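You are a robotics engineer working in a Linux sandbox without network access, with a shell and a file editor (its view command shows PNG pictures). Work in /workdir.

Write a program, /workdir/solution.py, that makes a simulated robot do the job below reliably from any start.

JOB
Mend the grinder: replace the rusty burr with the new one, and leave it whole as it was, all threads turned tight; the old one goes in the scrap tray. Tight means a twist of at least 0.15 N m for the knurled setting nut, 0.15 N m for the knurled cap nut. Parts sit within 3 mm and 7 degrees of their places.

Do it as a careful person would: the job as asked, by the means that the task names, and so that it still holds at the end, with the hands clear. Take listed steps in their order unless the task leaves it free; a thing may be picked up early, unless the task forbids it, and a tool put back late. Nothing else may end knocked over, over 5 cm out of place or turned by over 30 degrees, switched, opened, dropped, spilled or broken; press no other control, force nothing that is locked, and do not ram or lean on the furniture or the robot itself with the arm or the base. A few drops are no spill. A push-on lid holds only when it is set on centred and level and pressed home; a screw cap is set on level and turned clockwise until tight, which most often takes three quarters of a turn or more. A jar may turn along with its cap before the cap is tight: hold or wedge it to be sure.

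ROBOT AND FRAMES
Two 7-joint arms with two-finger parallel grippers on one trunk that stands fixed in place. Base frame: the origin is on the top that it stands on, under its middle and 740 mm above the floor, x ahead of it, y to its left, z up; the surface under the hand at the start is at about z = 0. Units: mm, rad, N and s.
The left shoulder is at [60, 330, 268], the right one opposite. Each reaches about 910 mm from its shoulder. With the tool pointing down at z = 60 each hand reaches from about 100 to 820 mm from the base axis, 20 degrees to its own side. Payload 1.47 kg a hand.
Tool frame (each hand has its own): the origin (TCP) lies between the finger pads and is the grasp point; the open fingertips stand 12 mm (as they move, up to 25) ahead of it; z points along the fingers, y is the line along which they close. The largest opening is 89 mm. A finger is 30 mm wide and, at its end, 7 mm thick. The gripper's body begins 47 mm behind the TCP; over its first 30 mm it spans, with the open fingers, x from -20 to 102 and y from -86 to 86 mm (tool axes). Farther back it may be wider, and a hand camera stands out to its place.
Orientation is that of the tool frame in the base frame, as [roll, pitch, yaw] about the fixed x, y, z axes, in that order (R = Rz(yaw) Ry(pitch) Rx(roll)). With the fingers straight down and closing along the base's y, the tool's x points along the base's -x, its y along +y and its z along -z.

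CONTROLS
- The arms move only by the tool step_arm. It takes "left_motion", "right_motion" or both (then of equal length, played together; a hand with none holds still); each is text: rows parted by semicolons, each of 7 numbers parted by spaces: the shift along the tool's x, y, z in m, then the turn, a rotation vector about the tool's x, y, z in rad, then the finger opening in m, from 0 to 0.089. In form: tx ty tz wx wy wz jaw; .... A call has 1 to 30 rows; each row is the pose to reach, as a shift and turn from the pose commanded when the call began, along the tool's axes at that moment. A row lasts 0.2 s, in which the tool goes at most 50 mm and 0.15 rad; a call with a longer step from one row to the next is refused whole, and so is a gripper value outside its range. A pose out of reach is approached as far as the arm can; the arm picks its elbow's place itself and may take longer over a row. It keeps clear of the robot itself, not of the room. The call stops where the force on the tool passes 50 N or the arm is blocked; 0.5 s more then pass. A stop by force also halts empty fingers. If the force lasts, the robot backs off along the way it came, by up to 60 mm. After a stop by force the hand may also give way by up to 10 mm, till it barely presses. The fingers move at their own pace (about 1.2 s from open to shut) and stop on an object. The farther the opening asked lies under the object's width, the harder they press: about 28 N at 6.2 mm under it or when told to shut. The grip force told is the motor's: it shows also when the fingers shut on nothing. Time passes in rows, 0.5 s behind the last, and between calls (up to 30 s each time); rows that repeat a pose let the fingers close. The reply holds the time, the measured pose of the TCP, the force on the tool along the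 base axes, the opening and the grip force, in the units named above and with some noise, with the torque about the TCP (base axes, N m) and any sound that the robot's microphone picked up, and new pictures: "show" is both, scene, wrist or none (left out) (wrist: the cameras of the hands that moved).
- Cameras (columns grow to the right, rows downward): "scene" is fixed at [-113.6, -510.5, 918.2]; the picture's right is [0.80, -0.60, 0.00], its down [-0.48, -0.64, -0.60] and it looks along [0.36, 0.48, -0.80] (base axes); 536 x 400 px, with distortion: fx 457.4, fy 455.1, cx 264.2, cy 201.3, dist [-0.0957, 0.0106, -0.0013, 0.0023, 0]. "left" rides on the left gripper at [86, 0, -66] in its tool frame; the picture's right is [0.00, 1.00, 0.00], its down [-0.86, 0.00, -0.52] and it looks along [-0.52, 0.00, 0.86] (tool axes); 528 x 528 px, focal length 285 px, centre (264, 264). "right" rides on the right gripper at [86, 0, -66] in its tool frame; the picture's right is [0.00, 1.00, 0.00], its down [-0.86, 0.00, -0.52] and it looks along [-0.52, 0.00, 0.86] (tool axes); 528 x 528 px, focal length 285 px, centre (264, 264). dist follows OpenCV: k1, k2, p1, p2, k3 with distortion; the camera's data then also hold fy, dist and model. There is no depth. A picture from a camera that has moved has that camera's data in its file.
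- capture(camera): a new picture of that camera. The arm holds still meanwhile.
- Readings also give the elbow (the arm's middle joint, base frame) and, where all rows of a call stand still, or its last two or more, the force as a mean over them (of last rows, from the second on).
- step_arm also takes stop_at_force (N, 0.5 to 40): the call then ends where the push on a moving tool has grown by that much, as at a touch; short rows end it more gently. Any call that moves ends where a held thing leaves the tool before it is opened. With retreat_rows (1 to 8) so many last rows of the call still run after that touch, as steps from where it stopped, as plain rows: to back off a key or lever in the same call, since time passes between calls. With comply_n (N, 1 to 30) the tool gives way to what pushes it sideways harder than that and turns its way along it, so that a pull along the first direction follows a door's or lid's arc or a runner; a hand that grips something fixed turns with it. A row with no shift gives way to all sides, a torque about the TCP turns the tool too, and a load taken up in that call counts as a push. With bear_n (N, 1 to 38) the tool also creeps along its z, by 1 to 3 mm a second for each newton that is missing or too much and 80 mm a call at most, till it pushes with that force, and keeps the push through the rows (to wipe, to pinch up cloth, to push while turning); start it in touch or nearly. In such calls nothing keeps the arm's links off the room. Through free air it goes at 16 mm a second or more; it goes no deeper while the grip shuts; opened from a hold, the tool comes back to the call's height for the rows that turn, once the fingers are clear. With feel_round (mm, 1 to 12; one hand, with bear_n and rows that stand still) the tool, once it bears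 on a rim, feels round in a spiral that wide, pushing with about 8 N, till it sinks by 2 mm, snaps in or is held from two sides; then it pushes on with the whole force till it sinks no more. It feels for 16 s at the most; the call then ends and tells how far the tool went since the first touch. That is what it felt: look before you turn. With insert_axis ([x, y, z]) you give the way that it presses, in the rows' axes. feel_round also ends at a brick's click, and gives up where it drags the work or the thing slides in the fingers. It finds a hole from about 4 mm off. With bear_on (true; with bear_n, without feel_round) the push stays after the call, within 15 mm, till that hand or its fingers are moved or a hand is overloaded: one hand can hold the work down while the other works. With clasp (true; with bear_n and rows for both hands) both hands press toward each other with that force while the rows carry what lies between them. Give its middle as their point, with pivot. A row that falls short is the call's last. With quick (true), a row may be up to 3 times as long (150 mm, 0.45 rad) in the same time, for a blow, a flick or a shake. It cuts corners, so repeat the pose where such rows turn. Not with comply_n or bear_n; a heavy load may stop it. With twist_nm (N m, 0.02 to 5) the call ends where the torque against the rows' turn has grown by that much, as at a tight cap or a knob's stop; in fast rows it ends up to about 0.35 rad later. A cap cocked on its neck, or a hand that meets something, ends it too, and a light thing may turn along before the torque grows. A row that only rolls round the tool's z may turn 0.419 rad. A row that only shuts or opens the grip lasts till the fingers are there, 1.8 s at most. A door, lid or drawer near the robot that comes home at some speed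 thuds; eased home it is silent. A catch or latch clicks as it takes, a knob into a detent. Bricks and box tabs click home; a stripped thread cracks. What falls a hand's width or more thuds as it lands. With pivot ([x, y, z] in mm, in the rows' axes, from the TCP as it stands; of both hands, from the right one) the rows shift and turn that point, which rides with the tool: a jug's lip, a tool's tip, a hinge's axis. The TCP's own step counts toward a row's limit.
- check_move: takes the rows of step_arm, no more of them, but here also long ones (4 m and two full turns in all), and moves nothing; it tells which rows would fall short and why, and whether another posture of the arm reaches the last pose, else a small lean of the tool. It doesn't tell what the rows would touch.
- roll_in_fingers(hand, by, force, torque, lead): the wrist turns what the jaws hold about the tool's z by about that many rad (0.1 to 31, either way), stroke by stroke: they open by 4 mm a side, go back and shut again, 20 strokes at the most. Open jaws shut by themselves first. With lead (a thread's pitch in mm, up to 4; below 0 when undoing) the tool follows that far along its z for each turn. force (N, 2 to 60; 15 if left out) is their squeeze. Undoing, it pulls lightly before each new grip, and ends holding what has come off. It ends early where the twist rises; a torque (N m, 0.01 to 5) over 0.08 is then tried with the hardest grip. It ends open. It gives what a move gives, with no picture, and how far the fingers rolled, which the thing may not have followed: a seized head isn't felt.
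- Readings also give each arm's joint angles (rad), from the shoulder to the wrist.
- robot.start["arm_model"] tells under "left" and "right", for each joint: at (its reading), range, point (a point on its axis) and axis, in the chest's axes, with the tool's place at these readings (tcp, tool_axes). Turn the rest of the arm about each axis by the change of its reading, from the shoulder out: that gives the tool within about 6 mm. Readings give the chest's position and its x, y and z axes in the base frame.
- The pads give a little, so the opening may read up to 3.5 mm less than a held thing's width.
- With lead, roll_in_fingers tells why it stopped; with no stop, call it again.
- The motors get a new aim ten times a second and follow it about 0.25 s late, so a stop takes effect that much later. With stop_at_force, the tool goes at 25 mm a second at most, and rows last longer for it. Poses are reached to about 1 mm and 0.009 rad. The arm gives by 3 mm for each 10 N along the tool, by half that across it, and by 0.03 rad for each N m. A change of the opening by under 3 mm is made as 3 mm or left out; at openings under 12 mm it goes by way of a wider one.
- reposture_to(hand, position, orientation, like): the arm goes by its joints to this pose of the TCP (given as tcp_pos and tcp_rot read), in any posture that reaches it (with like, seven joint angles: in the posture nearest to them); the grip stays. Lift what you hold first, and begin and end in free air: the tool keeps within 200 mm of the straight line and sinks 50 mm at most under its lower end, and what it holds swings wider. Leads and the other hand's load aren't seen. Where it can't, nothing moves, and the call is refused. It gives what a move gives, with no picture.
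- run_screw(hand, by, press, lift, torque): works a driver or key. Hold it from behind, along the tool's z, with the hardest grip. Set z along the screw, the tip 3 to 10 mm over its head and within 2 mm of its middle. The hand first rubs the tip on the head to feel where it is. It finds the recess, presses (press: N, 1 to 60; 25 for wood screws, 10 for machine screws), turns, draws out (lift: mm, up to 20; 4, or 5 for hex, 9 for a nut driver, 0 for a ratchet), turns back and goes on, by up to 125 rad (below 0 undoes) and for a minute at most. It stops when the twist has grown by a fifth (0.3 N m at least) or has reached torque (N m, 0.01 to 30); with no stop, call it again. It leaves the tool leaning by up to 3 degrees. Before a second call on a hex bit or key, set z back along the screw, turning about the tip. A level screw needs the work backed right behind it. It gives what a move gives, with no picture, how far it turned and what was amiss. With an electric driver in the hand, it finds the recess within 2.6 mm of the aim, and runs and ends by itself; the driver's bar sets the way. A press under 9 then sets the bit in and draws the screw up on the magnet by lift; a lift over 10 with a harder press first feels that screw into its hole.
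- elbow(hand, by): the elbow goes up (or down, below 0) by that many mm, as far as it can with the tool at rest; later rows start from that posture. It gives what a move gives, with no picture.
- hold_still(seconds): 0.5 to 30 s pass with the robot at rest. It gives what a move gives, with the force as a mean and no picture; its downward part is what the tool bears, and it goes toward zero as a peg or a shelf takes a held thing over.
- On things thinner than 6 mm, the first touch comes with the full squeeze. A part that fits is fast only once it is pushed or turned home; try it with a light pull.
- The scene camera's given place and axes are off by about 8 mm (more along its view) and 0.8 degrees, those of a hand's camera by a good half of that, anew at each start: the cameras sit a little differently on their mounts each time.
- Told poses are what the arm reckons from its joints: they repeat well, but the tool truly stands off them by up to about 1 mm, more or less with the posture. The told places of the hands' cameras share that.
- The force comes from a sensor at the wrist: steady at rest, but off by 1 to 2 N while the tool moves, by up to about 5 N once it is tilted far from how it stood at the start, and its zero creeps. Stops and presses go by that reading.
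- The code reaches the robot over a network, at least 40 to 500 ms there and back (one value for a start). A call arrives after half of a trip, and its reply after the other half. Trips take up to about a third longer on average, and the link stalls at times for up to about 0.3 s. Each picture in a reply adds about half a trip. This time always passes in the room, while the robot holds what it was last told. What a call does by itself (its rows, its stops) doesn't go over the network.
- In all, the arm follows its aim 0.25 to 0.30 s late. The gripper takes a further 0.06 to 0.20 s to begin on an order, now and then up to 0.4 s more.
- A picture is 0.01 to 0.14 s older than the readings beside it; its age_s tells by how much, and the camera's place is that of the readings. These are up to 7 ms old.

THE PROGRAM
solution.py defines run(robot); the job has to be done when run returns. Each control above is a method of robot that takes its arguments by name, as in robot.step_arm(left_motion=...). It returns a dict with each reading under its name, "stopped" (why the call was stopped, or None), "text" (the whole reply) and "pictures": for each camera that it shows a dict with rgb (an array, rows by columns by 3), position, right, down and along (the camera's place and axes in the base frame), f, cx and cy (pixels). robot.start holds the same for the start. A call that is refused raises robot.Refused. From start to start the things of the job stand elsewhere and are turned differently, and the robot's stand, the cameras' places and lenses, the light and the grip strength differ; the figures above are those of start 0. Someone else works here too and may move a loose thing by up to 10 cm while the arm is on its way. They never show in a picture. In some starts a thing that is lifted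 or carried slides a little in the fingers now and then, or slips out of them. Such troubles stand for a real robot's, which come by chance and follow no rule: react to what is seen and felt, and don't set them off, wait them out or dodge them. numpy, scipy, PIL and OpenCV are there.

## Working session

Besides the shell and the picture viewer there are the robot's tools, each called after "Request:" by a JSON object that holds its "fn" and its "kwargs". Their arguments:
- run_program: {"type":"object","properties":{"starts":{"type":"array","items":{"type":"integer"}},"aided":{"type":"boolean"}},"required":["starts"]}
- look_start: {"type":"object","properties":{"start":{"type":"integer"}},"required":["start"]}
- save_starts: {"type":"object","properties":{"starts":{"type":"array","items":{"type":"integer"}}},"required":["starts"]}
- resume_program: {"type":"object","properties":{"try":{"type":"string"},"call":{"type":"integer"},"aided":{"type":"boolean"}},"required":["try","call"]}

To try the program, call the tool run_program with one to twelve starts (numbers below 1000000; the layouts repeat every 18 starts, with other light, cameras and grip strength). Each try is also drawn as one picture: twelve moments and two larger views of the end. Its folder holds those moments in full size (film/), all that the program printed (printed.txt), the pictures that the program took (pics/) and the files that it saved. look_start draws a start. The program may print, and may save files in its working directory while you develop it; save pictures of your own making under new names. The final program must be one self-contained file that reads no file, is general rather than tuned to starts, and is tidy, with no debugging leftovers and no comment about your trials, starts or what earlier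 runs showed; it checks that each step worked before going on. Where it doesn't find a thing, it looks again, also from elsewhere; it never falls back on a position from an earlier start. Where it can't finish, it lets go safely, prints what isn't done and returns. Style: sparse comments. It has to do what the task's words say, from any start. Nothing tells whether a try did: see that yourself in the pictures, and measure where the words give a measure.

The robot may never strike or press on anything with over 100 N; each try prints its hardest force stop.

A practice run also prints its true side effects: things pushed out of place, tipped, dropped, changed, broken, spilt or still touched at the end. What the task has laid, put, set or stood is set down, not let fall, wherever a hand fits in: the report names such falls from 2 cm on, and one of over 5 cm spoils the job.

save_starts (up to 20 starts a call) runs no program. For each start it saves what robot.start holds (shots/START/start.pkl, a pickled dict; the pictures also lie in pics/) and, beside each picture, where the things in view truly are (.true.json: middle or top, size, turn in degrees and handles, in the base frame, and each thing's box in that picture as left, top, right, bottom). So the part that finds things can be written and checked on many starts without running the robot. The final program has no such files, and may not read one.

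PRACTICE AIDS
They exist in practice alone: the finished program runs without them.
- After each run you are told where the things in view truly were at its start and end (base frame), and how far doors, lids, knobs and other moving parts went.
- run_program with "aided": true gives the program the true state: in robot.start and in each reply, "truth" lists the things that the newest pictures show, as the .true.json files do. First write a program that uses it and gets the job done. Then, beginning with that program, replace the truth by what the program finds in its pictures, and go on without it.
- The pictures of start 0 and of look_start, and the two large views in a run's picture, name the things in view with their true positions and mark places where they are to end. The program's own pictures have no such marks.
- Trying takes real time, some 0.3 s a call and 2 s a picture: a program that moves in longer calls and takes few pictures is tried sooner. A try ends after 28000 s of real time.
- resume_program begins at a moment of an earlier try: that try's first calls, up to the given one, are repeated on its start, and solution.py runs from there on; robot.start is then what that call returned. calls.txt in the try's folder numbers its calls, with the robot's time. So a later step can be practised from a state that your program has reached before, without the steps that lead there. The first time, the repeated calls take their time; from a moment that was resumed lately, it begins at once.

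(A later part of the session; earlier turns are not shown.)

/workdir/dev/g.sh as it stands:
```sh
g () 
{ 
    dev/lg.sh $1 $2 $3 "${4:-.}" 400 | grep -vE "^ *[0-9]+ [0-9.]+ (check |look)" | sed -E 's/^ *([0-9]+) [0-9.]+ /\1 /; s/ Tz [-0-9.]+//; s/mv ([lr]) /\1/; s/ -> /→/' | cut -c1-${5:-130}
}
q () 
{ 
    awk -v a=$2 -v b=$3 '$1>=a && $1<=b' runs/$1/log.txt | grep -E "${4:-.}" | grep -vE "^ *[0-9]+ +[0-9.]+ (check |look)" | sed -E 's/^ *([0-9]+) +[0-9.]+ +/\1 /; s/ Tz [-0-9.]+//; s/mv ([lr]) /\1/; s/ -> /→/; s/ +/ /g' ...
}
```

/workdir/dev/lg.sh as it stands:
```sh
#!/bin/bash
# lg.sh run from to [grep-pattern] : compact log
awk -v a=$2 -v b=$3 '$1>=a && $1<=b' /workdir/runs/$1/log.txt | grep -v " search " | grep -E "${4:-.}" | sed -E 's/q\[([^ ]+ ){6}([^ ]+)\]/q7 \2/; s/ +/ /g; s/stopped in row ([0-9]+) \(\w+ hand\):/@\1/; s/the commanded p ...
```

Request:
{"fn": "run_program", "kwargs": {"starts": [44,45,46,47,48,49,50,51,52,53,54,55]}}

```text
start 44: the program ran to its end; ended at 1007 s after 467 calls; force stops 0; side effects: none; picture: runs/030_start44/film.png
truly, at the start (base frame, mm): hand grinder middle [194.0, -77.0, 91.0], turned -84.0 degrees; new burr middle [215.0, -428.0, 23.0], turned -90.0 degrees; spacer sleeve middle [194.0, -77.0, 122.0], turned -84.0 degrees; brass hopper middle [194.0, -77.0, 114.0], turned -84.0 degrees; grinder crank middle [198.0, -115.0, 175.0], turned -84.0 degrees; knurled setting nut middle [194.0, -77.0, 152.0], turned -84.0 degrees; knurled cap nut middle [194.0, -77.0, 180.0], turned -84.0 degrees; rusty burr middle [194.0, -77.0, 97.0], turned -84.0 degrees; mill scrap top [207.0, 147.0, 4.0], turned -98.0 degrees; leaflet middle [509.0, 102.0, 753.0], turned -90.0 degrees; leaflet middle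 [495.0, -148.0, 133.0], turned -92.0 degrees; scrap tray middle [207.0, 147.0, 15.0], turned -98.0 degrees; hand grinder drawer middle [177.0, -79.0, 28.0], slid to 0.0 (shut 0.0, open 60.0); yellow t-shirt middle [463.0, 241.0, 32.0], its own corners (two of the hem, then the upper outer ends) [[384.0, 237.0, 1.0], [456.0, 245.0, 1.0], [512.0, 143.0, 1.0], [408.0, 318.0, 1.0]], the middle of its top edge [547.0, 219.0, 5.0], 21% lying open
truly, at the end (base frame, mm): hand grinder middle [194.0, -77.0, 91.0], turned -84.0 degrees; new burr middle [194.0, -77.0, 97.0], turned 20.0 degrees; spacer sleeve middle [194.0, -78.0, 122.0], turned 163.0 degrees; brass hopper middle [194.0, -77.0, 114.0], turned -84.0 degrees; grinder crank middle [199.0, -113.0, 175.0], turned -83.0 degrees; knurled setting nut middle [194.0, -77.0, 152.0], turned -32.0 degrees; knurled cap nut middle [194.0, -77.0, 180.0], turned -57.0 degrees; rusty burr middle [208.0, 146.0, 21.0], turned -36.0 degrees; mill scrap top [207.0, 147.0, 4.0], turned -98.0 degrees; spares mat middle [215.0, -428.0, 3.0], turned -90.0 degrees; checked napkin middle [448.0, -504.0, 22.0], its own corners [[536.0, -447.0, 1.0], [475.0, -555.0, 1.0], [469.0, -580.0, 1.0], [341.0, -385.0, 1.0]], 26% lying open
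truly, parts that move: hand grinder drawer slides from 0 (shut) to 60 (open) mm: 0 at the start, 0 to 0 on the way, 0 at the end
c150 t352 take_off hopper the hopper has left the left hand
end t1007 calls 467

start 45: the program ran to its end; ended at 1154 s after 530 calls; force stops 0; side effects: none; picture: runs/030_start45/film.png
truly, at the start (base frame, mm): hand grinder middle [215.0, 86.0, 91.0], turned -161.0 degrees; new burr middle [265.0, -178.0, 23.0], turned -90.0 degrees; spacer sleeve middle [215.0, 86.0, 122.0], turned -161.0 degrees; brass hopper middle [215.0, 86.0, 114.0], turned -161.0 degrees; grinder crank middle [180.0, 73.0, 175.0], turned -161.0 degrees; knurled setting nut middle [215.0, 86.0, 152.0], turned -161.0 degrees; knurled cap nut middle [215.0, 86.0, 180.0], turned -161.0 degrees; rusty burr middle [215.0, 86.0, 97.0], turned -161.0 degrees; mill scrap top [264.0, 429.0, 4.0], turned -91.0 degrees; yellow t-shirt middle [513.0, 491.0, 32.0], its own corners (two of the hem, then the upper outer ends) [[434.0, 487.0, 1.0], [506.0, 495.0, 1.0], [562.0, 393.0, 1.0], [459.0, 568.0, 1.0]], the middle of its top edge [597.0, 469.0, 5.0], 21% lying open; leaflet middle [520.0, 109.0, 133.0], turned -95.0 degrees; scrap tray middle [264.0, 429.0, 15.0], turned -91.0 degrees; spares mat middle [265.0, -178.0, 3.0], turned -90.0 degrees
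truly, at the end (base frame, mm): hand grinder middle [216.0, 86.0, 91.0], turned -161.0 degrees; new burr middle [216.0, 86.0, 97.0], turned 123.0 degrees; spacer sleeve middle [216.0, 86.0, 122.0], turned -174.0 degrees; brass hopper middle [217.0, 85.0, 114.0], turned -161.0 degrees; grinder crank middle [182.0, 73.0, 175.0], turned -161.0 degrees; knurled setting nut middle [216.0, 86.0, 152.0], turned -14.0 degrees; knurled cap nut middle [216.0, 86.0, 180.0], turned -51.0 degrees; rusty burr middle [264.0, 428.0, 21.0], turned -45.0 degrees; scrap tray middle [264.0, 429.0, 15.0], turned -91.0 degrees; yellow t-shirt middle [513.0, 491.0, 32.0], its own corners (two of the hem, then the upper outer ends) [[434.0, 487.0, 1.0], [506.0, 495.0, 1.0], [562.0, 393.0, 1.0], [459.0, 568.0, 1.0]], the middle of its top edge [597.0, 469.0, 5.0], 21% lying open
truly, parts that move: hand grinder drawer slides from 0 (shut) to 60 (open) mm: 0 at the start, 0 to 0 on the way, 0 at the end
c158 t376 take_off hopper the hopper has left the left hand
c200 t454 take_off spacer sleeve the spacer sleeve has left the left hand
c254 t550 take_off rusty burr the rusty burr has left the left hand
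end t1154 calls 530

start 46: the program ran to its end; ended at 1079 s after 477 calls; force stops 0; side effects: none; picture: runs/030_start46/film.png
truly, at the start (base frame, mm): hand grinder middle [356.0, 129.0, 91.0], turned -93.0 degrees; new burr middle [315.0, -228.0, 23.0], turned -90.0 degrees; spacer sleeve middle [356.0, 129.0, 122.0], turned -93.0 degrees; brass hopper middle [356.0, 129.0, 114.0], turned -93.0 degrees; grinder crank middle [354.0, 91.0, 175.0], turned -93.0 degrees; knurled setting nut middle [356.0, 129.0, 152.0], turned -93.0 degrees; knurled cap nut middle [356.0, 129.0, 180.0], turned -93.0 degrees; rusty burr middle [356.0, 129.0, 97.0], turned -93.0 degrees; mill scrap top [315.0, 352.0, 4.0], turned -90.0 degrees; yellow t-shirt middle [563.0, 441.0, 32.0], its own corners (two of the hem, then the upper outer ends) [[484.0, 437.0, 1.0], [556.0, 445.0, 1.0], [612.0, 343.0, 1.0], [509.0, 518.0, 1.0]], the middle of its top edge [647.0, 419.0, 5.0], 21% lying open; scrap tray middle [315.0, 352.0, 15.0], turned -90.0 degrees; leaflet middle [580.0, 52.0, 133.0], turned -86.0 degrees; hand grinder drawer middle [339.0, 130.0, 28.0], slid to 0.0 (shut 0.0, open 60.0)
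truly, at the end (base frame, mm): hand grinder middle [356.0, 129.0, 91.0], turned -93.0 degrees; new burr middle [356.0, 129.0, 97.0], turned -45.0 degrees; spacer sleeve middle [356.0, 129.0, 122.0], turned -106.0 degrees; brass hopper middle [356.0, 128.0, 114.0], turned -93.0 degrees; grinder crank middle [354.0, 92.0, 175.0], turned -93.0 degrees; knurled setting nut middle [356.0, 129.0, 152.0], turned -153.0 degrees; knurled cap nut middle [356.0, 129.0, 180.0], turned 174.0 degrees; rusty burr middle [315.0, 351.0, 21.0], turned -55.0 degrees; mill scrap top [315.0, 352.0, 4.0], turned -90.0 degrees; scrap tray middle [315.0, 352.0, 15.0], turned -90.0 degrees
truly, parts that move: hand grinder drawer slides from 0 (shut) to 60 (open) mm: 0 at the start, 0 to 0 on the way, 0 at the end
c269 t589 put_on hopper the fingers did not close on the hopper
end t1079 calls 477

start 47: the program ran to its end; ended at 952 s after 433 calls; force stops 0; side effects: none; picture: runs/030_start47/film.png
truly, at the start (base frame, mm): hand grinder middle [159.0, 29.0, 91.0], turned -59.0 degrees; new burr middle [265.0, -228.0, 23.0], turned -90.0 degrees; brass hopper middle [159.0, 29.0, 114.0], turned -59.0 degrees; grinder crank middle [178.0, -4.0, 175.0], turned -59.0 degrees; knurled setting nut middle [159.0, 29.0, 152.0], turned -59.0 degrees; knurled cap nut middle [159.0, 29.0, 180.0], turned -59.0 degrees; rusty burr middle [159.0, 29.0, 97.0], turned -59.0 degrees; mill scrap top [236.0, 322.0, 4.0], turned -73.0 degrees; leaflet middle [524.0, 38.0, 133.0], turned -89.0 degrees; yellow t-shirt middle [513.0, 441.0, 32.0], its own corners (two of the hem, then the upper outer ends) [[434.0, 437.0, 1.0], [506.0, 445.0, 1.0], [562.0, 343.0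, 1.0], [459.0, 518.0, 1.0]], the middle of its top edge [597.0, 419.0, 5.0], 21% lying open; scrap tray middle [236.0, 322.0, 15.0], turned -73.0 degrees
truly, at the end (base frame, mm): hand grinder middle [159.0, 29.0, 91.0], turned -59.0 degrees; new burr middle [159.0, 28.0, 97.0], turned -120.0 degrees; brass hopper middle [159.0, 28.0, 114.0], turned -60.0 degrees; grinder crank middle [178.0, -2.0, 175.0], turned -59.0 degrees; knurled setting nut middle [159.0, 29.0, 152.0], turned 162.0 degrees; knurled cap nut middle [159.0, 29.0, 180.0], turned 138.0 degrees; rusty burr middle [237.0, 322.0, 21.0], turned 53.0 degrees; mill scrap top [236.0, 322.0, 4.0], turned -73.0 degrees; scrap tray middle [236.0, 322.0, 15.0], turned -73.0 degrees; yellow t-shirt middle [513.0, 441.0, 32.0], its own corners (two of the hem, then the upper outer ends) [[434.0, 437.0, 1.0], [506.0, 445.0, 1.0], [562.0, 343.0, 1.0], [459.0, 518.0, 1.0]], the middle of its top edge [597.0, 419.0, 5.0], 21% lying open
truly, parts that move: hand grinder drawer slides from 0 (shut) to 60 (open) mm: 0 at the start, 0 to 0 on the way, 0 at the end
end t952 calls 433

start 48: the program ran to its end; ended at 1050 s after 433 calls; force stops 0; side effects: none; picture: runs/030_start48/film.png
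truly, at the start (base frame, mm): hand grinder middle [204.0, 31.0, 91.0], turned -103.0 degrees; new burr middle [265.0, -278.0, 23.0], turned -90.0 degrees; spacer sleeve middle [204.0, 31.0, 122.0], turned -103.0 degrees; brass hopper middle [204.0, 31.0, 114.0], turned -103.0 degrees; grinder crank middle [195.0, -5.0, 175.0], turned -103.0 degrees; knurled setting nut middle [204.0, 31.0, 152.0], turned -103.0 degrees; knurled cap nut middle [204.0, 31.0, 180.0], turned -103.0 degrees; rusty burr middle [204.0, 31.0, 97.0], turned -103.0 degrees; mill scrap top [257.0, 296.0, 4.0], turned -95.0 degrees; leaflet middle [531.0, 8.0, 133.0], turned -86.0 degrees; scrap tray middle [257.0, 296.0, 15.0], turned -95.0 degrees; hand grinder drawer middle [187.0, 35.0, 28.0], slid to 0.0 (shut 0.0, open 60.0); leaflet middle [559.0, 252.0, 753.0], turned -90.0 degrees; yellow t-shirt middle [513.0, 391.0, 32.0], its own corners (two of the hem, then the upper outer ends) [[434.0, 387.0, 1.0], [506.0, 395.0, 1.0], [562.0, 293.0, 1.0], [459.0, 468.0, 1.0]], the middle of its top edge [597.0, 369.0, 5.0], 21% lying open
truly, at the end (base frame, mm): hand grinder middle [203.0, 31.0, 91.0], turned -103.0 degrees; new burr middle [203.0, 31.0, 97.0], turned 105.0 degrees; spacer sleeve middle [204.0, 31.0, 122.0], turned -30.0 degrees; brass hopper middle [203.0, 31.0, 114.0], turned -103.0 degrees; grinder crank middle [195.0, -4.0, 175.0], turned -103.0 degrees; knurled setting nut middle [203.0, 31.0, 152.0], turned 100.0 degrees; knurled cap nut middle [203.0, 31.0, 180.0], turned 85.0 degrees; rusty burr middle [257.0, 296.0, 21.0], turned -63.0 degrees; mill scrap top [257.0, 296.0, 4.0], turned -95.0 degrees; scrap tray middle [257.0, 296.0, 15.0], turned -95.0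 degrees; yellow t-shirt middle [513.0, 391.0, 32.0], its own corners (two of the hem, then the upper outer ends) [[434.0, 387.0, 1.0], [506.0, 395.0, 1.0], [562.0, 293.0, 1.0], [459.0, 468.0, 1.0]], the middle of its top edge [597.0, 369.0, 5.0], 21% lying open; spares mat middle [265.0, -278.0, 3.0], turned -90.0 degrees
truly, parts that move: hand grinder drawer slides from 0 (shut) to 60 (open) mm: 0 at the start, 0 to 0 on the way, 0 at the end
end t1049 calls 433

start 49: the program ran to its end; ended at 1118 s after 453 calls; force stops 0; side effects: none; picture: runs/030_start49/film.png
truly, at the start (base frame, mm): hand grinder middle [177.0, 126.0, 91.0], turned -34.0 degrees; new burr middle [215.0, -178.0, 23.0], turned -90.0 degrees; spacer sleeve middle [177.0, 126.0, 122.0], turned -34.0 degrees; brass hopper middle [177.0, 126.0, 114.0], turned -34.0 degrees; grinder crank middle [208.0, 105.0, 175.0], turned -34.0 degrees; knurled setting nut middle [177.0, 126.0, 152.0], turned -34.0 degrees; knurled cap nut middle [177.0, 126.0, 180.0], turned -34.0 degrees; rusty burr middle [177.0, 126.0, 97.0], turned -34.0 degrees; mill scrap top [210.0, 431.0, 4.0], turned -87.0 degrees; leaflet middle [471.0, 110.0, 133.0], turned -80.0 degrees; hand grinder drawer middle [168.0, 112.0, 28.0], slid to 0.0 (shut 0.0, open 60.0); spares mat middle [215.0, -178.0, 3.0], turned -90.0 degrees; scrap tray middle [210.0, 431.0, 15.0], turned -87.0 degrees
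truly, at the end (base frame, mm): hand grinder middle [177.0, 126.0, 91.0], turned -34.0 degrees; new burr middle [178.0, 126.0, 97.0], turned -19.0 degrees; brass hopper middle [178.0, 127.0, 114.0], turned -34.0 degrees; grinder crank middle [208.0, 106.0, 175.0], turned -33.0 degrees; knurled setting nut middle [177.0, 126.0, 152.0], turned 48.0 degrees; knurled cap nut middle [177.0, 126.0, 180.0], turned -3.0 degrees; rusty burr middle [211.0, 430.0, 21.0], turned 57.0 degrees; mill scrap top [210.0, 431.0, 4.0], turned -87.0 degrees; scrap tray middle [210.0, 431.0, 15.0], turned -87.0 degrees; yellow t-shirt middle [463.0, 491.0, 32.0], its own corners (two of the hem, then the upper outer ends) [[384.0, 487.0, 1.0], [456.0, 495.0, 1.0], [512.0, 393.0, 1.0], [409.0, 568.0, 1.0]], the middle of its top edge [547.0, 469.0, 5.0], 21% lying open
truly, parts that move: hand grinder drawer slides from 0 (shut) to 60 (open) mm: 0 at the start, 0 to 0 on the way, 0 at the end
end t1118 calls 453

start 50: the program ran to its end; ended at 905 s after 905 calls; force stops 0; side effects: none; picture: runs/030_start50/film.png
truly, at the start (base frame, mm): hand grinder middle [243.0, -185.0, 91.0], turned -117.0 degrees; new burr middle [315.0, -428.0, 23.0], turned -90.0 degrees; spacer sleeve middle [243.0, -185.0, 122.0], turned -117.0 degrees; brass hopper middle [243.0, -185.0, 114.0], turned -117.0 degrees; grinder crank middle [226.0, -218.0, 175.0], turned -117.0 degrees; knurled setting nut middle [243.0, -185.0, 152.0], turned -117.0 degrees; knurled cap nut middle [243.0, -185.0, 180.0], turned -117.0 degrees; rusty burr middle [243.0, -185.0, 97.0], turned -117.0 degrees; mill scrap top [309.0, 140.0, 4.0], turned -86.0 degrees; spares mat middle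 [315.0, -428.0, 3.0], turned -90.0 degrees; checked napkin middle [548.0, -504.0, 22.0], its own corners [[636.0, -447.0, 1.0], [575.0, -555.0, 1.0], [569.0, -580.0, 1.0], [441.0, -385.0, 1.0]], 26% lying open; leaflet middle [571.0, -116.0, 133.0], turned -96.0 degrees; hand grinder drawer middle [228.0, -177.0, 28.0], slid to -0.0 (shut 0.0, open 60.0)
truly, at the end (base frame, mm): hand grinder middle [243.0, -184.0, 91.0], turned -117.0 degrees; new burr middle [243.0, -184.0, 97.0], turned 15.0 degrees; spacer sleeve middle [67.0, 14.0, 8.0], turned -132.0 degrees; brass hopper middle [389.0, -100.0, 34.0], turned -52.0 degrees; grinder crank middle [118.0, -94.0, 18.0], turned -108.0 degrees; spares mat middle [315.0, -428.0, 3.0], turned -90.0 degrees
truly, parts that move: hand grinder drawer slides from 0 (shut) to 60 (open) mm: -0 at the start, -0 to -0 on the way, 0 at the end
c292 t596 put_on spacer sleeve the left arm fell short
c343 t681 put_on spacer sleeve the right arm fell short
c411 t700 put_on spacer sleeve the left hand does not reach there
c476 t716 put_on spacer sleeve the right hand does not reach there
c541 t733 put_on spacer sleeve the left hand does not reach there
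c606 t749 put_on spacer sleeve the right hand does not reach there
c671 t765 put_on spacer sleeve the left hand does not reach there
c736 t782 put_on spacer sleeve the right hand does not reach there
c752 t816 put_on spacer sleeve the left arm fell short
c770 t854 put_on spacer sleeve the right arm fell short
c837 t875 put_on spacer sleeve the left hand does not reach there
c901 t891 put_on spacer sleeve the right hand does not reach there
c901 t891 put_on spacer sleeve Not done: put on the spacer sleeve, put on the hopper, put on the setting nut, put on the crank, put on the cap nut, line up the crank, tighten the cap nut
end t905 calls 905

start 51: the program ran to its end; ended at 1226 s after 539 calls; force stops 1, the hardest at 50 N; side effects: none; picture: runs/030_start51/film.png
truly, at the start (base frame, mm): hand grinder middle [191.0, -144.0, 91.0], turned -160.0 degrees; new burr middle [265.0, -378.0, 23.0], turned -90.0 degrees; spacer sleeve middle [191.0, -144.0, 122.0], turned -160.0 degrees; brass hopper middle [191.0, -144.0, 114.0], turned -160.0 degrees; grinder crank middle [156.0, -157.0, 175.0], turned -160.0 degrees; knurled setting nut middle [191.0, -144.0, 152.0], turned -160.0 degrees; knurled cap nut middle [191.0, -144.0, 180.0], turned -160.0 degrees; rusty burr middle [191.0, -144.0, 97.0], turned -160.0 degrees; mill scrap top [236.0, 175.0, 4.0], turned -76.0 degrees; leaflet middle [526.0, -62.0, 133.0], turned -82.0 degrees; leaflet middle [559.0, 152.0, 753.0], turned -90.0 degrees; spares mat middle [265.0, -378.0, 3.0], turned -90.0 degrees; hand grinder drawer middle [186.0, -128.0, 28.0], slid to -0.0 (shut 0.0, open 60.0)
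truly, at the end (base frame, mm): hand grinder middle [191.0, -144.0, 91.0], turned -160.0 degrees; new burr middle [192.0, -145.0, 97.0], turned -57.0 degrees; spacer sleeve middle [191.0, -145.0, 122.0], turned -157.0 degrees; brass hopper middle [190.0, -145.0, 114.0], turned -160.0 degrees; grinder crank middle [157.0, -158.0, 175.0], turned -159.0 degrees; knurled setting nut middle [191.0, -144.0, 152.0], turned -108.0 degrees; knurled cap nut middle [191.0, -144.0, 180.0], turned -108.0 degrees; rusty burr middle [238.0, 174.0, 21.0], turned -170.0 degrees; mill scrap top [236.0, 175.0, 4.0], turned -76.0 degrees; spares mat middle [265.0, -378.0, 3.0], turned -90.0 degrees; checked napkin middle [498.0, -454.0, 22.0], its own corners [[586.0, -397.0, 1.0], [525.0, -505.0, 1.0], [519.0, -530.0, 1.0], [391.0, -335.0, 1.0]], 26% lying open
truly, parts that move: hand grinder drawer slides from 0 (shut) to 60 (open) mm: -0 at the start, -0 to -0 on the way, 0 at the end
c93 t227 take_off crank the left arm stopped in row 6 (left hand): the force on the tool passed its limit at 50 N (the readings are from after the stop); the commanded pose is now the measured one
c289 t645 put_on new burr the new burr did not go over the shaft
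end t1226 calls 539

start 52: the program ran to its end; ended at 980 s after 440 calls; force stops 0; side effects: none; picture: runs/030_start52/film.png
truly, at the start (base frame, mm): hand grinder middle [225.0, -205.0, 91.0], turned -65.0 degrees; new burr middle [265.0, -378.0, 23.0], turned -90.0 degrees; spacer sleeve middle [225.0, -205.0, 122.0], turned -65.0 degrees; brass hopper middle [225.0, -205.0, 114.0], turned -65.0 degrees; grinder crank middle [241.0, -239.0, 175.0], turned -65.0 degrees; knurled setting nut middle [225.0, -205.0, 152.0], turned -65.0 degrees; knurled cap nut middle [225.0, -205.0, 180.0], turned -65.0 degrees; rusty burr middle [225.0, -205.0, 97.0], turned -65.0 degrees; mill scrap top [245.0, 178.0, 4.0], turned -105.0 degrees; leaflet middle [521.0, -92.0, 133.0], turned -90.0 degrees; leaflet middle [559.0, 152.0, 753.0], turned -90.0 degrees; hand grinder drawer middle [210.0, -212.0, 28.0], slid to 0.0 (shut 0.0, open 60.0)
truly, at the end (base frame, mm): hand grinder middle [225.0, -205.0, 91.0], turned -65.0 degrees; new burr middle [226.0, -205.0, 97.0], turned 4.0 degrees; brass hopper middle [226.0, -205.0, 114.0], turned -65.0 degrees; grinder crank middle [242.0, -237.0, 175.0], turned -63.0 degrees; knurled setting nut middle [225.0, -205.0, 152.0], turned -71.0 degrees; knurled cap nut middle [225.0, -205.0, 180.0], turned -77.0 degrees; rusty burr middle [247.0, 180.0, 21.0], turned -137.0 degrees; mill scrap top [245.0, 178.0, 4.0], turned -105.0 degrees; spares mat middle [265.0, -378.0, 3.0], turned -90.0 degrees; checked napkin middle [498.0, -454.0, 22.0], its own corners [[587.0, -396.0, 1.0], [525.0, -505.0, 1.0], [519.0, -530.0, 1.0], [391.0, -335.0, 1.0]], 26% lying open
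truly, parts that move: hand grinder drawer slides from 0 (shut) to 60 (open) mm: 0 at the start, 0 to 0 on the way, 0 at the end
end t980 calls 440

start 53: the program ran to its end; ended at 851 s after 599 calls; force stops 0; side effects: none; picture: runs/030_start53/film.png
truly, at the start (base frame, mm): hand grinder middle [256.0, -217.0, 91.0], turned -17.0 degrees; new burr middle [215.0, -428.0, 23.0], turned -90.0 degrees; spacer sleeve middle [256.0, -217.0, 122.0], turned -17.0 degrees; brass hopper middle [256.0, -217.0, 114.0], turned -17.0 degrees; grinder crank middle [291.0, -228.0, 175.0], turned -17.0 degrees; knurled setting nut middle [256.0, -217.0, 152.0], turned -17.0 degrees; knurled cap nut middle [256.0, -217.0, 180.0], turned -17.0 degrees; rusty burr middle [256.0, -217.0, 97.0], turned -17.0 degrees; mill scrap top [199.0, 133.0, 4.0], turned -106.0 degrees; leaflet middle [490.0, -109.0, 133.0], turned -95.0 degrees; checked napkin middle [448.0, -504.0, 22.0], its own corners [[536.0, -447.0, 1.0], [475.0, -555.0, 1.0], [469.0, -580.0, 1.0], [341.0, -385.0, 1.0]], 26% lying open; hand grinder drawer middle [251.0, -233.0, 28.0], slid to 0.0 (shut 0.0, open 60.0); spares mat middle [215.0, -428.0, 3.0], turned -90.0 degrees; scrap tray middle [199.0, 133.0, 15.0], turned -106.0 degrees; yellow t-shirt middle [463.0, 241.0, 32.0], its own corners (two of the hem, then the upper outer ends) [[384.0, 237.0, 1.0], [456.0, 245.0, 1.0], [512.0, 143.0, 1.0], [408.0, 318.0, 1.0]], the middle of its top edge [547.0, 219.0, 5.0], 21% lying open
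truly, at the end (base frame, mm): hand grinder middle [255.0, -217.0, 91.0], turned -17.0 degrees; new burr middle [260.0, -395.0, 19.0], turned -51.0 degrees; spacer sleeve middle [130.0, 1.0, 8.0], turned -26.0 degrees; brass hopper middle [330.0, 41.0, 34.0], turned -75.0 degrees; grinder crank middle [120.0, -134.0, 18.0], turned -108.0 degrees; knurled setting nut middle [210.0, -39.0, 6.0], turned 165.0 degrees; knurled cap nut middle [310.0, -59.0, 10.0], turned 151.0 degrees; rusty burr middle [198.0, 133.0, 21.0], turned -87.0 degrees; mill scrap top [199.0, 133.0, 4.0], turned -106.0 degrees; spares mat middle [215.0, -428.0, 3.0], turned -90.0 degrees; checked napkin middle [448.0, -504.0, 22.0], its own corners [[536.0, -447.0, 1.0], [475.0, -555.0, 1.0], [469.0, -580.0, 1.0], [341.0, -385.0, 1.0]], 26% lying open; hand grinder drawer middle [250.0, -233.0, 28.0], slid to 0.0 (shut 0.0, open 60.0)
truly, parts that move: hand grinder drawer slides from 0 (shut) to 60 (open) mm: 0 at the start, 0 to 0 on the way, 0 at the end
c146 t366 take_off setting nut the setting nut has left the left hand
c273 t621 put_on new burr the new burr has left the right hand
c402 t715 put_on new burr the right hand does not reach there
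c423 t733 put_on new burr the left hand does not reach there
c443 t746 put_on new burr the right hand does not reach there
c462 t758 put_on new burr the left hand does not reach there
c481 t770 put_on new burr the right hand does not reach there
c500 t782 put_on new burr the left hand does not reach there
c519 t794 put_on new burr the right hand does not reach there
c538 t806 put_on new burr the left hand does not reach there
c557 t818 put_on new burr the right hand does not reach there
c576 t830 put_on new burr the left hand does not reach there
c595 t841 put_on new burr the right hand does not reach there
c595 t841 put_on new burr Not done: put on the new burr, put on the spacer sleeve, put on the hopper, put on the setting nut, put on the crank, put on the cap nut, line up the crank, tighten the cap nut
end t851 calls 599

start 54: the program ran to its end; ended at 1289 s after 508 calls; force stops 0; side effects: none; picture: runs/030_start54/film.png
truly, at the start (base frame, mm): hand grinder middle [170.0, -125.0, 91.0], turned -117.0 degrees; new burr middle [265.0, -378.0, 23.0], turned -90.0 degrees; brass hopper middle [170.0, -125.0, 114.0], turned -117.0 degrees; grinder crank middle [153.0, -159.0, 175.0], turned -117.0 degrees; knurled setting nut middle [170.0, -125.0, 152.0], turned -117.0 degrees; knurled cap nut middle [170.0, -125.0, 180.0], turned -117.0 degrees; rusty burr middle [170.0, -125.0, 97.0], turned -117.0 degrees; mill scrap top [263.0, 219.0, 4.0], turned -103.0 degrees; leaflet middle [542.0, -86.0, 133.0], turned -92.0 degrees; spares mat middle [265.0, -378.0, 3.0], turned -90.0 degrees; checked napkin middle [498.0, -454.0, 22.0], its own corners [[587.0, -396.0, 1.0], [525.0, -505.0, 1.0], [519.0, -530.0, 1.0], [391.0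, -335.0, 1.0]], 26% lying open; scrap tray middle [263.0, 219.0, 15.0], turned -103.0 degrees; hand grinder drawer middle [155.0, -118.0, 28.0], slid to 0.0 (shut 0.0, open 60.0); yellow t-shirt middle [513.0, 291.0, 32.0], its own corners (two of the hem, then the upper outer ends) [[434.0, 287.0, 1.0], [506.0, 295.0, 1.0], [562.0, 193.0, 1.0], [458.0, 368.0, 1.0]], the middle of its top edge [597.0, 269.0, 5.0], 21% lying open
truly, at the end (base frame, mm): hand grinder middle [170.0, -126.0, 91.0], turned -117.0 degrees; new burr middle [170.0, -125.0, 97.0], turned -152.0 degrees; spacer sleeve middle [171.0, -126.0, 122.0], turned -56.0 degrees; brass hopper middle [171.0, -126.0, 114.0], turned -117.0 degrees; grinder crank middle [154.0, -158.0, 175.0], turned -118.0 degrees; knurled setting nut middle [170.0, -126.0, 152.0], turned -52.0 degrees; knurled cap nut middle [170.0, -126.0, 180.0], turned -58.0 degrees; rusty burr middle [263.0, 219.0, 21.0], turned -83.0 degrees; mill scrap top [263.0, 219.0, 4.0], turned -103.0 degrees; spares mat middle [265.0, -378.0, 3.0], turned -90.0 degrees; checked napkin middle [498.0, -454.0, 22.0], its own corners [[587.0, -396.0, 1.0], [525.0, -505.0, 1.0], [519.0, -530.0, 1.0], [391.0, -335.0, 1.0]], 26% lying open
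truly, parts that move: hand grinder drawer slides from 0 (shut) to 60 (open) mm: 0 at the start, 0 to 0 on the way, 0 at the end
c239 t604 put_on new burr the new burr did not sit well in the fingers
end t1288 calls 508

start 55: the program ran to its end; ended at 1025 s after 476 calls; force stops 0; side effects: none; picture: runs/030_start55/film.png
truly, at the start (base frame, mm): hand grinder middle [305.0, 129.0, 91.0], turned -125.0 degrees; new burr middle [315.0, -178.0, 23.0], turned -90.0 degrees; spacer sleeve middle [305.0, 129.0, 122.0], turned -125.0 degrees; brass hopper middle [305.0, 129.0, 114.0], turned -125.0 degrees; grinder crank middle [284.0, 98.0, 175.0], turned -125.0 degrees; knurled setting nut middle [305.0, 129.0, 152.0], turned -125.0 degrees; knurled cap nut middle [305.0, 129.0, 180.0], turned -125.0 degrees; rusty burr middle [305.0, 129.0, 97.0], turned -125.0 degrees; mill scrap top [306.0, 396.0, 4.0], turned -97.0 degrees; leaflet middle [609.0, 352.0, 753.0], turned -90.0 degrees; scrap tray middle [306.0, 396.0, 15.0], turned -97.0 degrees; hand grinder drawer middle [292.0, 138.0, 28.0], slid to 0.0 (shut 0.0, open 60.0)
truly, at the end (base frame, mm): hand grinder middle [306.0, 129.0, 91.0], turned -125.0 degrees; new burr middle [307.0, 129.0, 97.0], turned 37.0 degrees; spacer sleeve middle [306.0, 129.0, 122.0], turned 165.0 degrees; brass hopper middle [306.0, 129.0, 114.0], turned -125.0 degrees; grinder crank middle [286.0, 98.0, 175.0], turned -124.0 degrees; knurled setting nut middle [306.0, 129.0, 152.0], turned 65.0 degrees; knurled cap nut middle [306.0, 129.0, 180.0], turned 67.0 degrees; rusty burr middle [307.0, 395.0, 21.0], turned -57.0 degrees; mill scrap top [306.0, 396.0, 4.0], turned -97.0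 degrees; scrap tray middle [306.0, 396.0, 15.0], turned -97.0 degrees
truly, parts that move: hand grinder drawer slides from 0 (shut) to 60 (open) mm: 0 at the start, 0 to 0 on the way, 0 at the end
c233 t498 put_on new burr the new burr has left the left hand
end t1025 calls 476
```

```bash
cd /workdir; source dev/g.sh; echo S50; q 030_start50 170 215 "parking|spot|==" ; q 030_start50 270 345 . 190 | head -70; awk '$1>=343 && $1<=411' runs/030_start50/log.txt | grep check | cut -c1-200 | sed -E 's/^ *[0-9]+ +[0-9.]+ //' | sort | uniq -c | sort -rn | head
```

```text
S50
171 parking spacer sleeve [129.9 40.3 28.3] tw 0.0 crowd 0
171 == stand_on 
181 spot spacer sleeve True [130.2 39.9 0. ] y0.0 t0.0 
182 == take_off rusty burr
182 == lift_off rusty burr
194 == scrap 
197 == stand_on 
207 spot rusty burr True [310.1 140.5 4. ] y-0.0 t0.0 
208 == put_on new burr
270 l4 [0. 0. 0.] -1.29→[140.4, 39.9, 234.6] q[0.21 -0.96 0.83 2.51 0.65 1.44 0.62] F [-0.8 -1.3 0.1] o 88.4 
271 l4 [-70.9 29.1 1.7] -0.00→[67.6, 14.2, 232.5] q[0.31 -1.04 0.92 2.46 0.75 1.50 0.78] F [-0.7 -0.5 0.2] o 88.4 
272 l20 [ 0. -0.1 97.8] -0.00→[68.0, 13.9, 134.7] q[0.29 -1.02 1.17 2.63 0.96 1.28 0.73] F [-0.6 -0.3 0.4] o 88.4 
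273 l11 [ 0. -0.1 48.9] -0.00→[67.8, 14.1, 85.8] q[0.25 -0.97 1.33 2.68 1.09 1.14 0.70] F [-0.8 -0.6 0.4] o 88.4 
275 roomiest left n68 [ 67.9 14.2 125.8] tw -0.9 lean -0.0
276 l4 [ -0. 0.1 -146.7] 0.00→[68.0, 14.3, 232.7] q[0.31 -1.04 0.91 2.46 0.75 1.50 0.78] F [-0.9 -0.8 0.6] o 88.4 
277 l6 [0. 0. 0.] 2.40→[67.3, 13.9, 232.2] q[0.83 -0.67 0.61 2.51 0.39 1.23 -1.26] F [-0.5 -0.9 0.1] o 88.4 
278 l3 [-0.1 -0. -0. ] -0.00→[67.3, 13.8, 232.3] q[0.82 -0.67 0.61 2.51 0.39 1.23 -1.25] F [-0.3 -0.8 0.5] o 88.4 
279 l20 [-0.1 0.1 97. ] 0.00→[68.1, 14.4, 135.7] q[0.82 -0.52 0.73 2.70 0.44 0.89 -1.24] F [-0.4 -0.8 0.7] o 88.4 
280 l3 [ 0.1 -0. 9.7] 0.00→[67.9, 14.4, 126.0] q[0.82 -0.49 0.74 2.71 0.44 0.86 -1.24] F [-0.7 -0.6 0.6] o 88.4 
281 guesses n877 0.41 [68. 14.] t0 | 0.38 [64. 15.] t92 
281 weigh 0.41 [68. 14. 2.] t0 | 0.14 [64. 15. -9.] t92
281 inspect spacer sleeve True [68.3 13.8 0. ] y7.2 t0.0 mid [68.3 13.8 0. ] 
281 == pick_up spacer sleeve
284 roomiest left n126 [66.2 13.8 30.3] tw 1.5 lean 0.3
284 best_grip left spacer sleeve tw 1.5 lean 0.30 crowd 50
285 l3 [ 0.1 0.1 -106.7] 0.00→[68.0, 14.4, 232.4] q[0.83 -0.67 0.61 2.51 0.38 1.23 -1.26] F [-0.7 -0.7 0. ] o 38.4 
286 l6 [0. 0. 0.] -2.40→[67.4, 14.0, 232.7] q[0.30 -1.04 0.92 2.46 0.76 1.51 0.78] F [-0.9 -0.8 0.3] o 38.4 
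287 l5 [-1.6 0.4 -3.5] 0.00→[66.5, 14.0, 236.5] q[0.24 -0.81 0.85 2.42 0.79 1.60 0.71] F [-0.6 -0.6 0.5] o 38.4 
288 l20 [28.8 0.1 93.1] 0.00→[65.8, 14.1, 137.9] q[0.19 -0.75 1.09 2.59 0.94 1.33 0.62] F [-0.9 -1. 0.1] o 38.4 
289 l14 [18.7 0. 60.5] 0.00→[66.2, 13.9, 75.1] q[0.06 -0.64 1.33 2.65 1.06 1.12 0.55] F [-0.9 -0.4 0.3] o 38.4 
290 search r14 0.84 [66.8 13.6 0.1] y0.0 t0.0
290 spot spacer sleeve True [66.8 13.6 0. ] y0.0 t0.0 
291 l4 [-1.4 0.2 0.4] 0.00→[64.7, 13.8, 74.9] q[0.07 -0.64 1.34 2.65 1.06 1.12 0.55] F [-1.2 -0.6 0.4] o 30.4 
292 l10 [13.3 -0. 43. ] -0.00→[64.6, 14.0, 72.7] q[0.06 -0.63 1.35 2.65 1.06 1.11 0.55] F [-0.6 -0.3 0.4] o 30.4 
292 !! the left arm fell short
292 == back_off 
293 l3 [0. 0. 0.] 0.00→[64.6, 13.9, 72.7] q[0.06 -0.63 1.35 2.65 1.06 1.11 0.55] F [-0.7 -0.3 0.3] o 44.4 
294 l20 [-29.4 -0.1 -94.5] 0.00→[64.2, 14.4, 171.6] q[0.23 -0.79 0.99 2.55 0.89 1.43 0.66] F [-0.8 -1.1 0.1] o 44.4 
295 l13 [-19.1 -0.1 -61.4] 0.00→[64.1, 14.1, 236.0] q[0.25 -0.81 0.85 2.42 0.79 1.59 0.72] F [-0.6 -0.9 0.2] o 44.4 
295 == put_on spacer sleeve
296 elbow left [0.995, -0.51, 0.309, 2.471, 0.447, 1.3, 1.063] 
297 l20 [ 146.8 -475.6 -216.5] -0.04→[289.7, 479.7, 400.6] q[0.67 -0.96 -0.60 2.06 -0.51 1.90 0.12] F [-0.7 -0.6 0.4] o 44.4 
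298 reposture_to left [0.899, -1.093, -0.621, 2.042, -0.613, 2.019, 0.288] 
299 elbow right [-0.103, -0.682, -0.281, 2.101, -0.176, 1.703, -0.349] 
299 == pick_up spacer sleeve
310 roomiest right n126 [72.9 14.5 31. ] tw 1.8 lean -0.6
310 best_grip right spacer sleeve tw 1.8 lean -0.60 crowd 43
311 r1 [0. 0. 0.] 0.00→[289.7, -480.2, 400.0] q[-0.10 -0.68 -0.28 2.10 -0.18 1.70 -0.35] F [-0.1 0.1 0.1] o 39.2 
312 r9 [0. 0. 0.] -3.30→[290.3, -480.4, 399.6] q[1.03 -1.17 -0.62 2.03 -0.67 2.10 -2.92] F [-0.2 -0.1 0. ] o 39.2 
313 r20 [135.5 522.5 164.1] 0.00→[75.0, 14.7, 236.6] q[1.56 -0.23 -0.35 2.30 0.45 1.39 -2.22] F [-0.2 0. 0. ] o 39.2 
314 r1 [0.4 0. 0.2] -0.00→[73.9, 15.2, 236.6] q[1.57 -0.23 -0.35 2.29 0.45 1.39 -2.22] F [-0.2 0. 0. ] o 39.2 
315 r20 [-54.9 -0.1 80.5] -0.00→[73.6, 15.0, 137.9] q[1.55 -0.07 -0.33 2.43 0.55 1.15 -2.40] F [-0.2 0.2 0.2] o 39.2 
316 r14 [-35.4 -0.1 52.2] -0.00→[73.7, 14.0, 75.5] q[1.54 0.09 -0.31 2.46 0.66 1.02 -2.54] F [-0.3 0.1 0.1] o 39.2 
317 search r14 0.07 [69.6 4.6 -0. ] y0.0 t0.0
317 spot spacer sleeve False [66.8 13.6 0. ] y0.0 t0.0 
317 == locate spacer sleeve
318 roomiest right n1 [140. 13.6 234. ] tw 0.2 lean -0.0
319 r20 [ 41.2 -10.1 -163.8] 1.48→[133.0, 13.5, 233.9] q[1.16 -0.46 0.17 2.47 0.12 1.07 -0.49] F [-0.2 0.2 0.2] o 88.8 
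320 r3 [-1.3 7.2 0.1] 0.19→[140.4, 14.1, 233.7] q[1.10 -0.41 0.21 2.41 0.09 1.13 -0.29] F [-0.2 0.1 0.1] o 88.8 
321 guesses n356 0.69 [68. 15.] t0 | 0.54 [298. 65.] t85 | 0.53 [64. 12.] t90 
321 weigh 0.69 [68. 15. -0.] t0 | 0.45 [64. 12. 0.] t90 | 0.27 [72. 14. 0.] t90
321 == inspect spacer sleeve
322 roomiest right n68 [67.5 14.6 85.9] tw -0.9 lean -0.0
323 r10 [ -0.6 -72.5 1.5] 0.90→[67.8, 14.6, 232.6] q[1.00 -0.49 0.48 2.44 0.24 1.16 0.69] F [-0.1 0. 0.2] o 88.8 
324 r20 [-0.1 -0.1 97.8] 0.00→[67.7, 14.7, 134.3] q[0.98 -0.33 0.57 2.62 0.24 0.82 0.71] F [-0.1 0. 0.2] o 88.8 
325 r11 [-0.1 -0.1 48.8] 0.00→[67.3, 14.8, 85.7] q[0.95 -0.19 0.62 2.67 0.18 0.63 0.76] F [ 0. -0.1 0.3] o 88.8 
327 roomiest right n68 [ 67.5 14.6 125.9] tw 1.2 lean -0.0
328 r4 [ 0. 0.1 -146.7] 0.00→[67.2, 14.4, 232.5] q[1.01 -0.49 0.47 2.44 0.23 1.15 0.69] F [-0.1 0.4 0.3] o 88.8 
329 r6 [0. 0. 0.] -2.10→[67.9, 14.2, 232.5] q[1.41 -0.43 0.13 2.44 0.06 1.13 -1.26] F [-0.2 0.1 0.4] o 88.8 
330 r3 [0. 0.1 0. ] 0.00→[67.5, 14.5, 232.3] q[1.40 -0.43 0.13 2.44 0.06 1.13 -1.25] F [-0.2 -0.1 0.4] o 88.8 
331 r20 [-0. -0. 96.9] -0.00→[67.7, 14.2, 135.6] q[1.39 -0.29 0.16 2.62 0.07 0.81 -1.25] F [-0.2 0.1 0.2] o 88.8 
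332 r3 [0.1 0.1 9.7] -0.00→[67.7, 14.6, 125.9] q[1.39 -0.27 0.16 2.63 0.06 0.77 -1.25] F [-0.2 0. 0.3] o 88.8 
333 guesses n877 0.54 [67. 14.] t0 | 0.40 [66. 15.] t89 
333 weigh 0.51 [67. 14. 3.] t0 | 0.39 [66. 15. 2.] t89
333 inspect spacer sleeve True [66.6 14. 0. ] y-16.5 t0.0 mid [66.6 14. 0. ] 
333 == pick_up spacer sleeve
335 roomiest right n126 [64.7 13.4 30.3] tw -1.3 lean 0.3
335 best_grip right spacer sleeve tw -1.2 lean 0.30 crowd 56
336 r3 [ 0. -0. -106.6] 0.00→[67.1, 14.2, 232.0] q[1.38 -0.43 0.15 2.44 0.07 1.13 -1.26] F [-0.2 -0.1 -0.1] o 38.8 
     12 check left hand would fall short: row 16 (row 16: the arm would meet the robot's body; short by 45.0 mm and 0.0 rad; no clear posture re
      6 check left hand would fall short: row 16 (row 16: the arm would meet the robot's body; short by 46.0 mm and 0.0 rad; no clear posture re
      5 check left hand would fall short: row 16 (row 16: the arm would meet the robot's body; short by 73.0 mm and 0.0 rad; no clear posture re
      4 check left hand would fall short: row 16 (row 16: the arm would meet the robot's body; short by 44.0 mm and 0.0 rad; no clear posture re
      4 check left hand would fall short: row 16 (row 16: the arm would meet the robot's body; short by 41.0 mm and 0.0 rad; no clear posture re
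      3 check left hand would fall short: row 16 (row 16: the arm would meet the robot's body; short by 75.0 mm and 0.0 rad; no clear posture re
      3 check left hand would fall short: row 16 (row 16: the arm would meet the robot's body; short by 39.0 mm and 0.0 rad; no clear posture re
      2 check left hand would fall short: row 16 (row 16: the arm would meet the robot's body; short by 72.0 mm and 0.0 rad; no clear posture re
      2 check left hand would fall short: row 16 (row 16: the arm would meet the robot's body; short by 43.0 mm and 0.0 rad; no clear posture re
      2 check left hand would fall short: row 16 (row 16: the arm would meet the robot's body; short by 40.0 mm and 0.0 rad; no clear posture re
```

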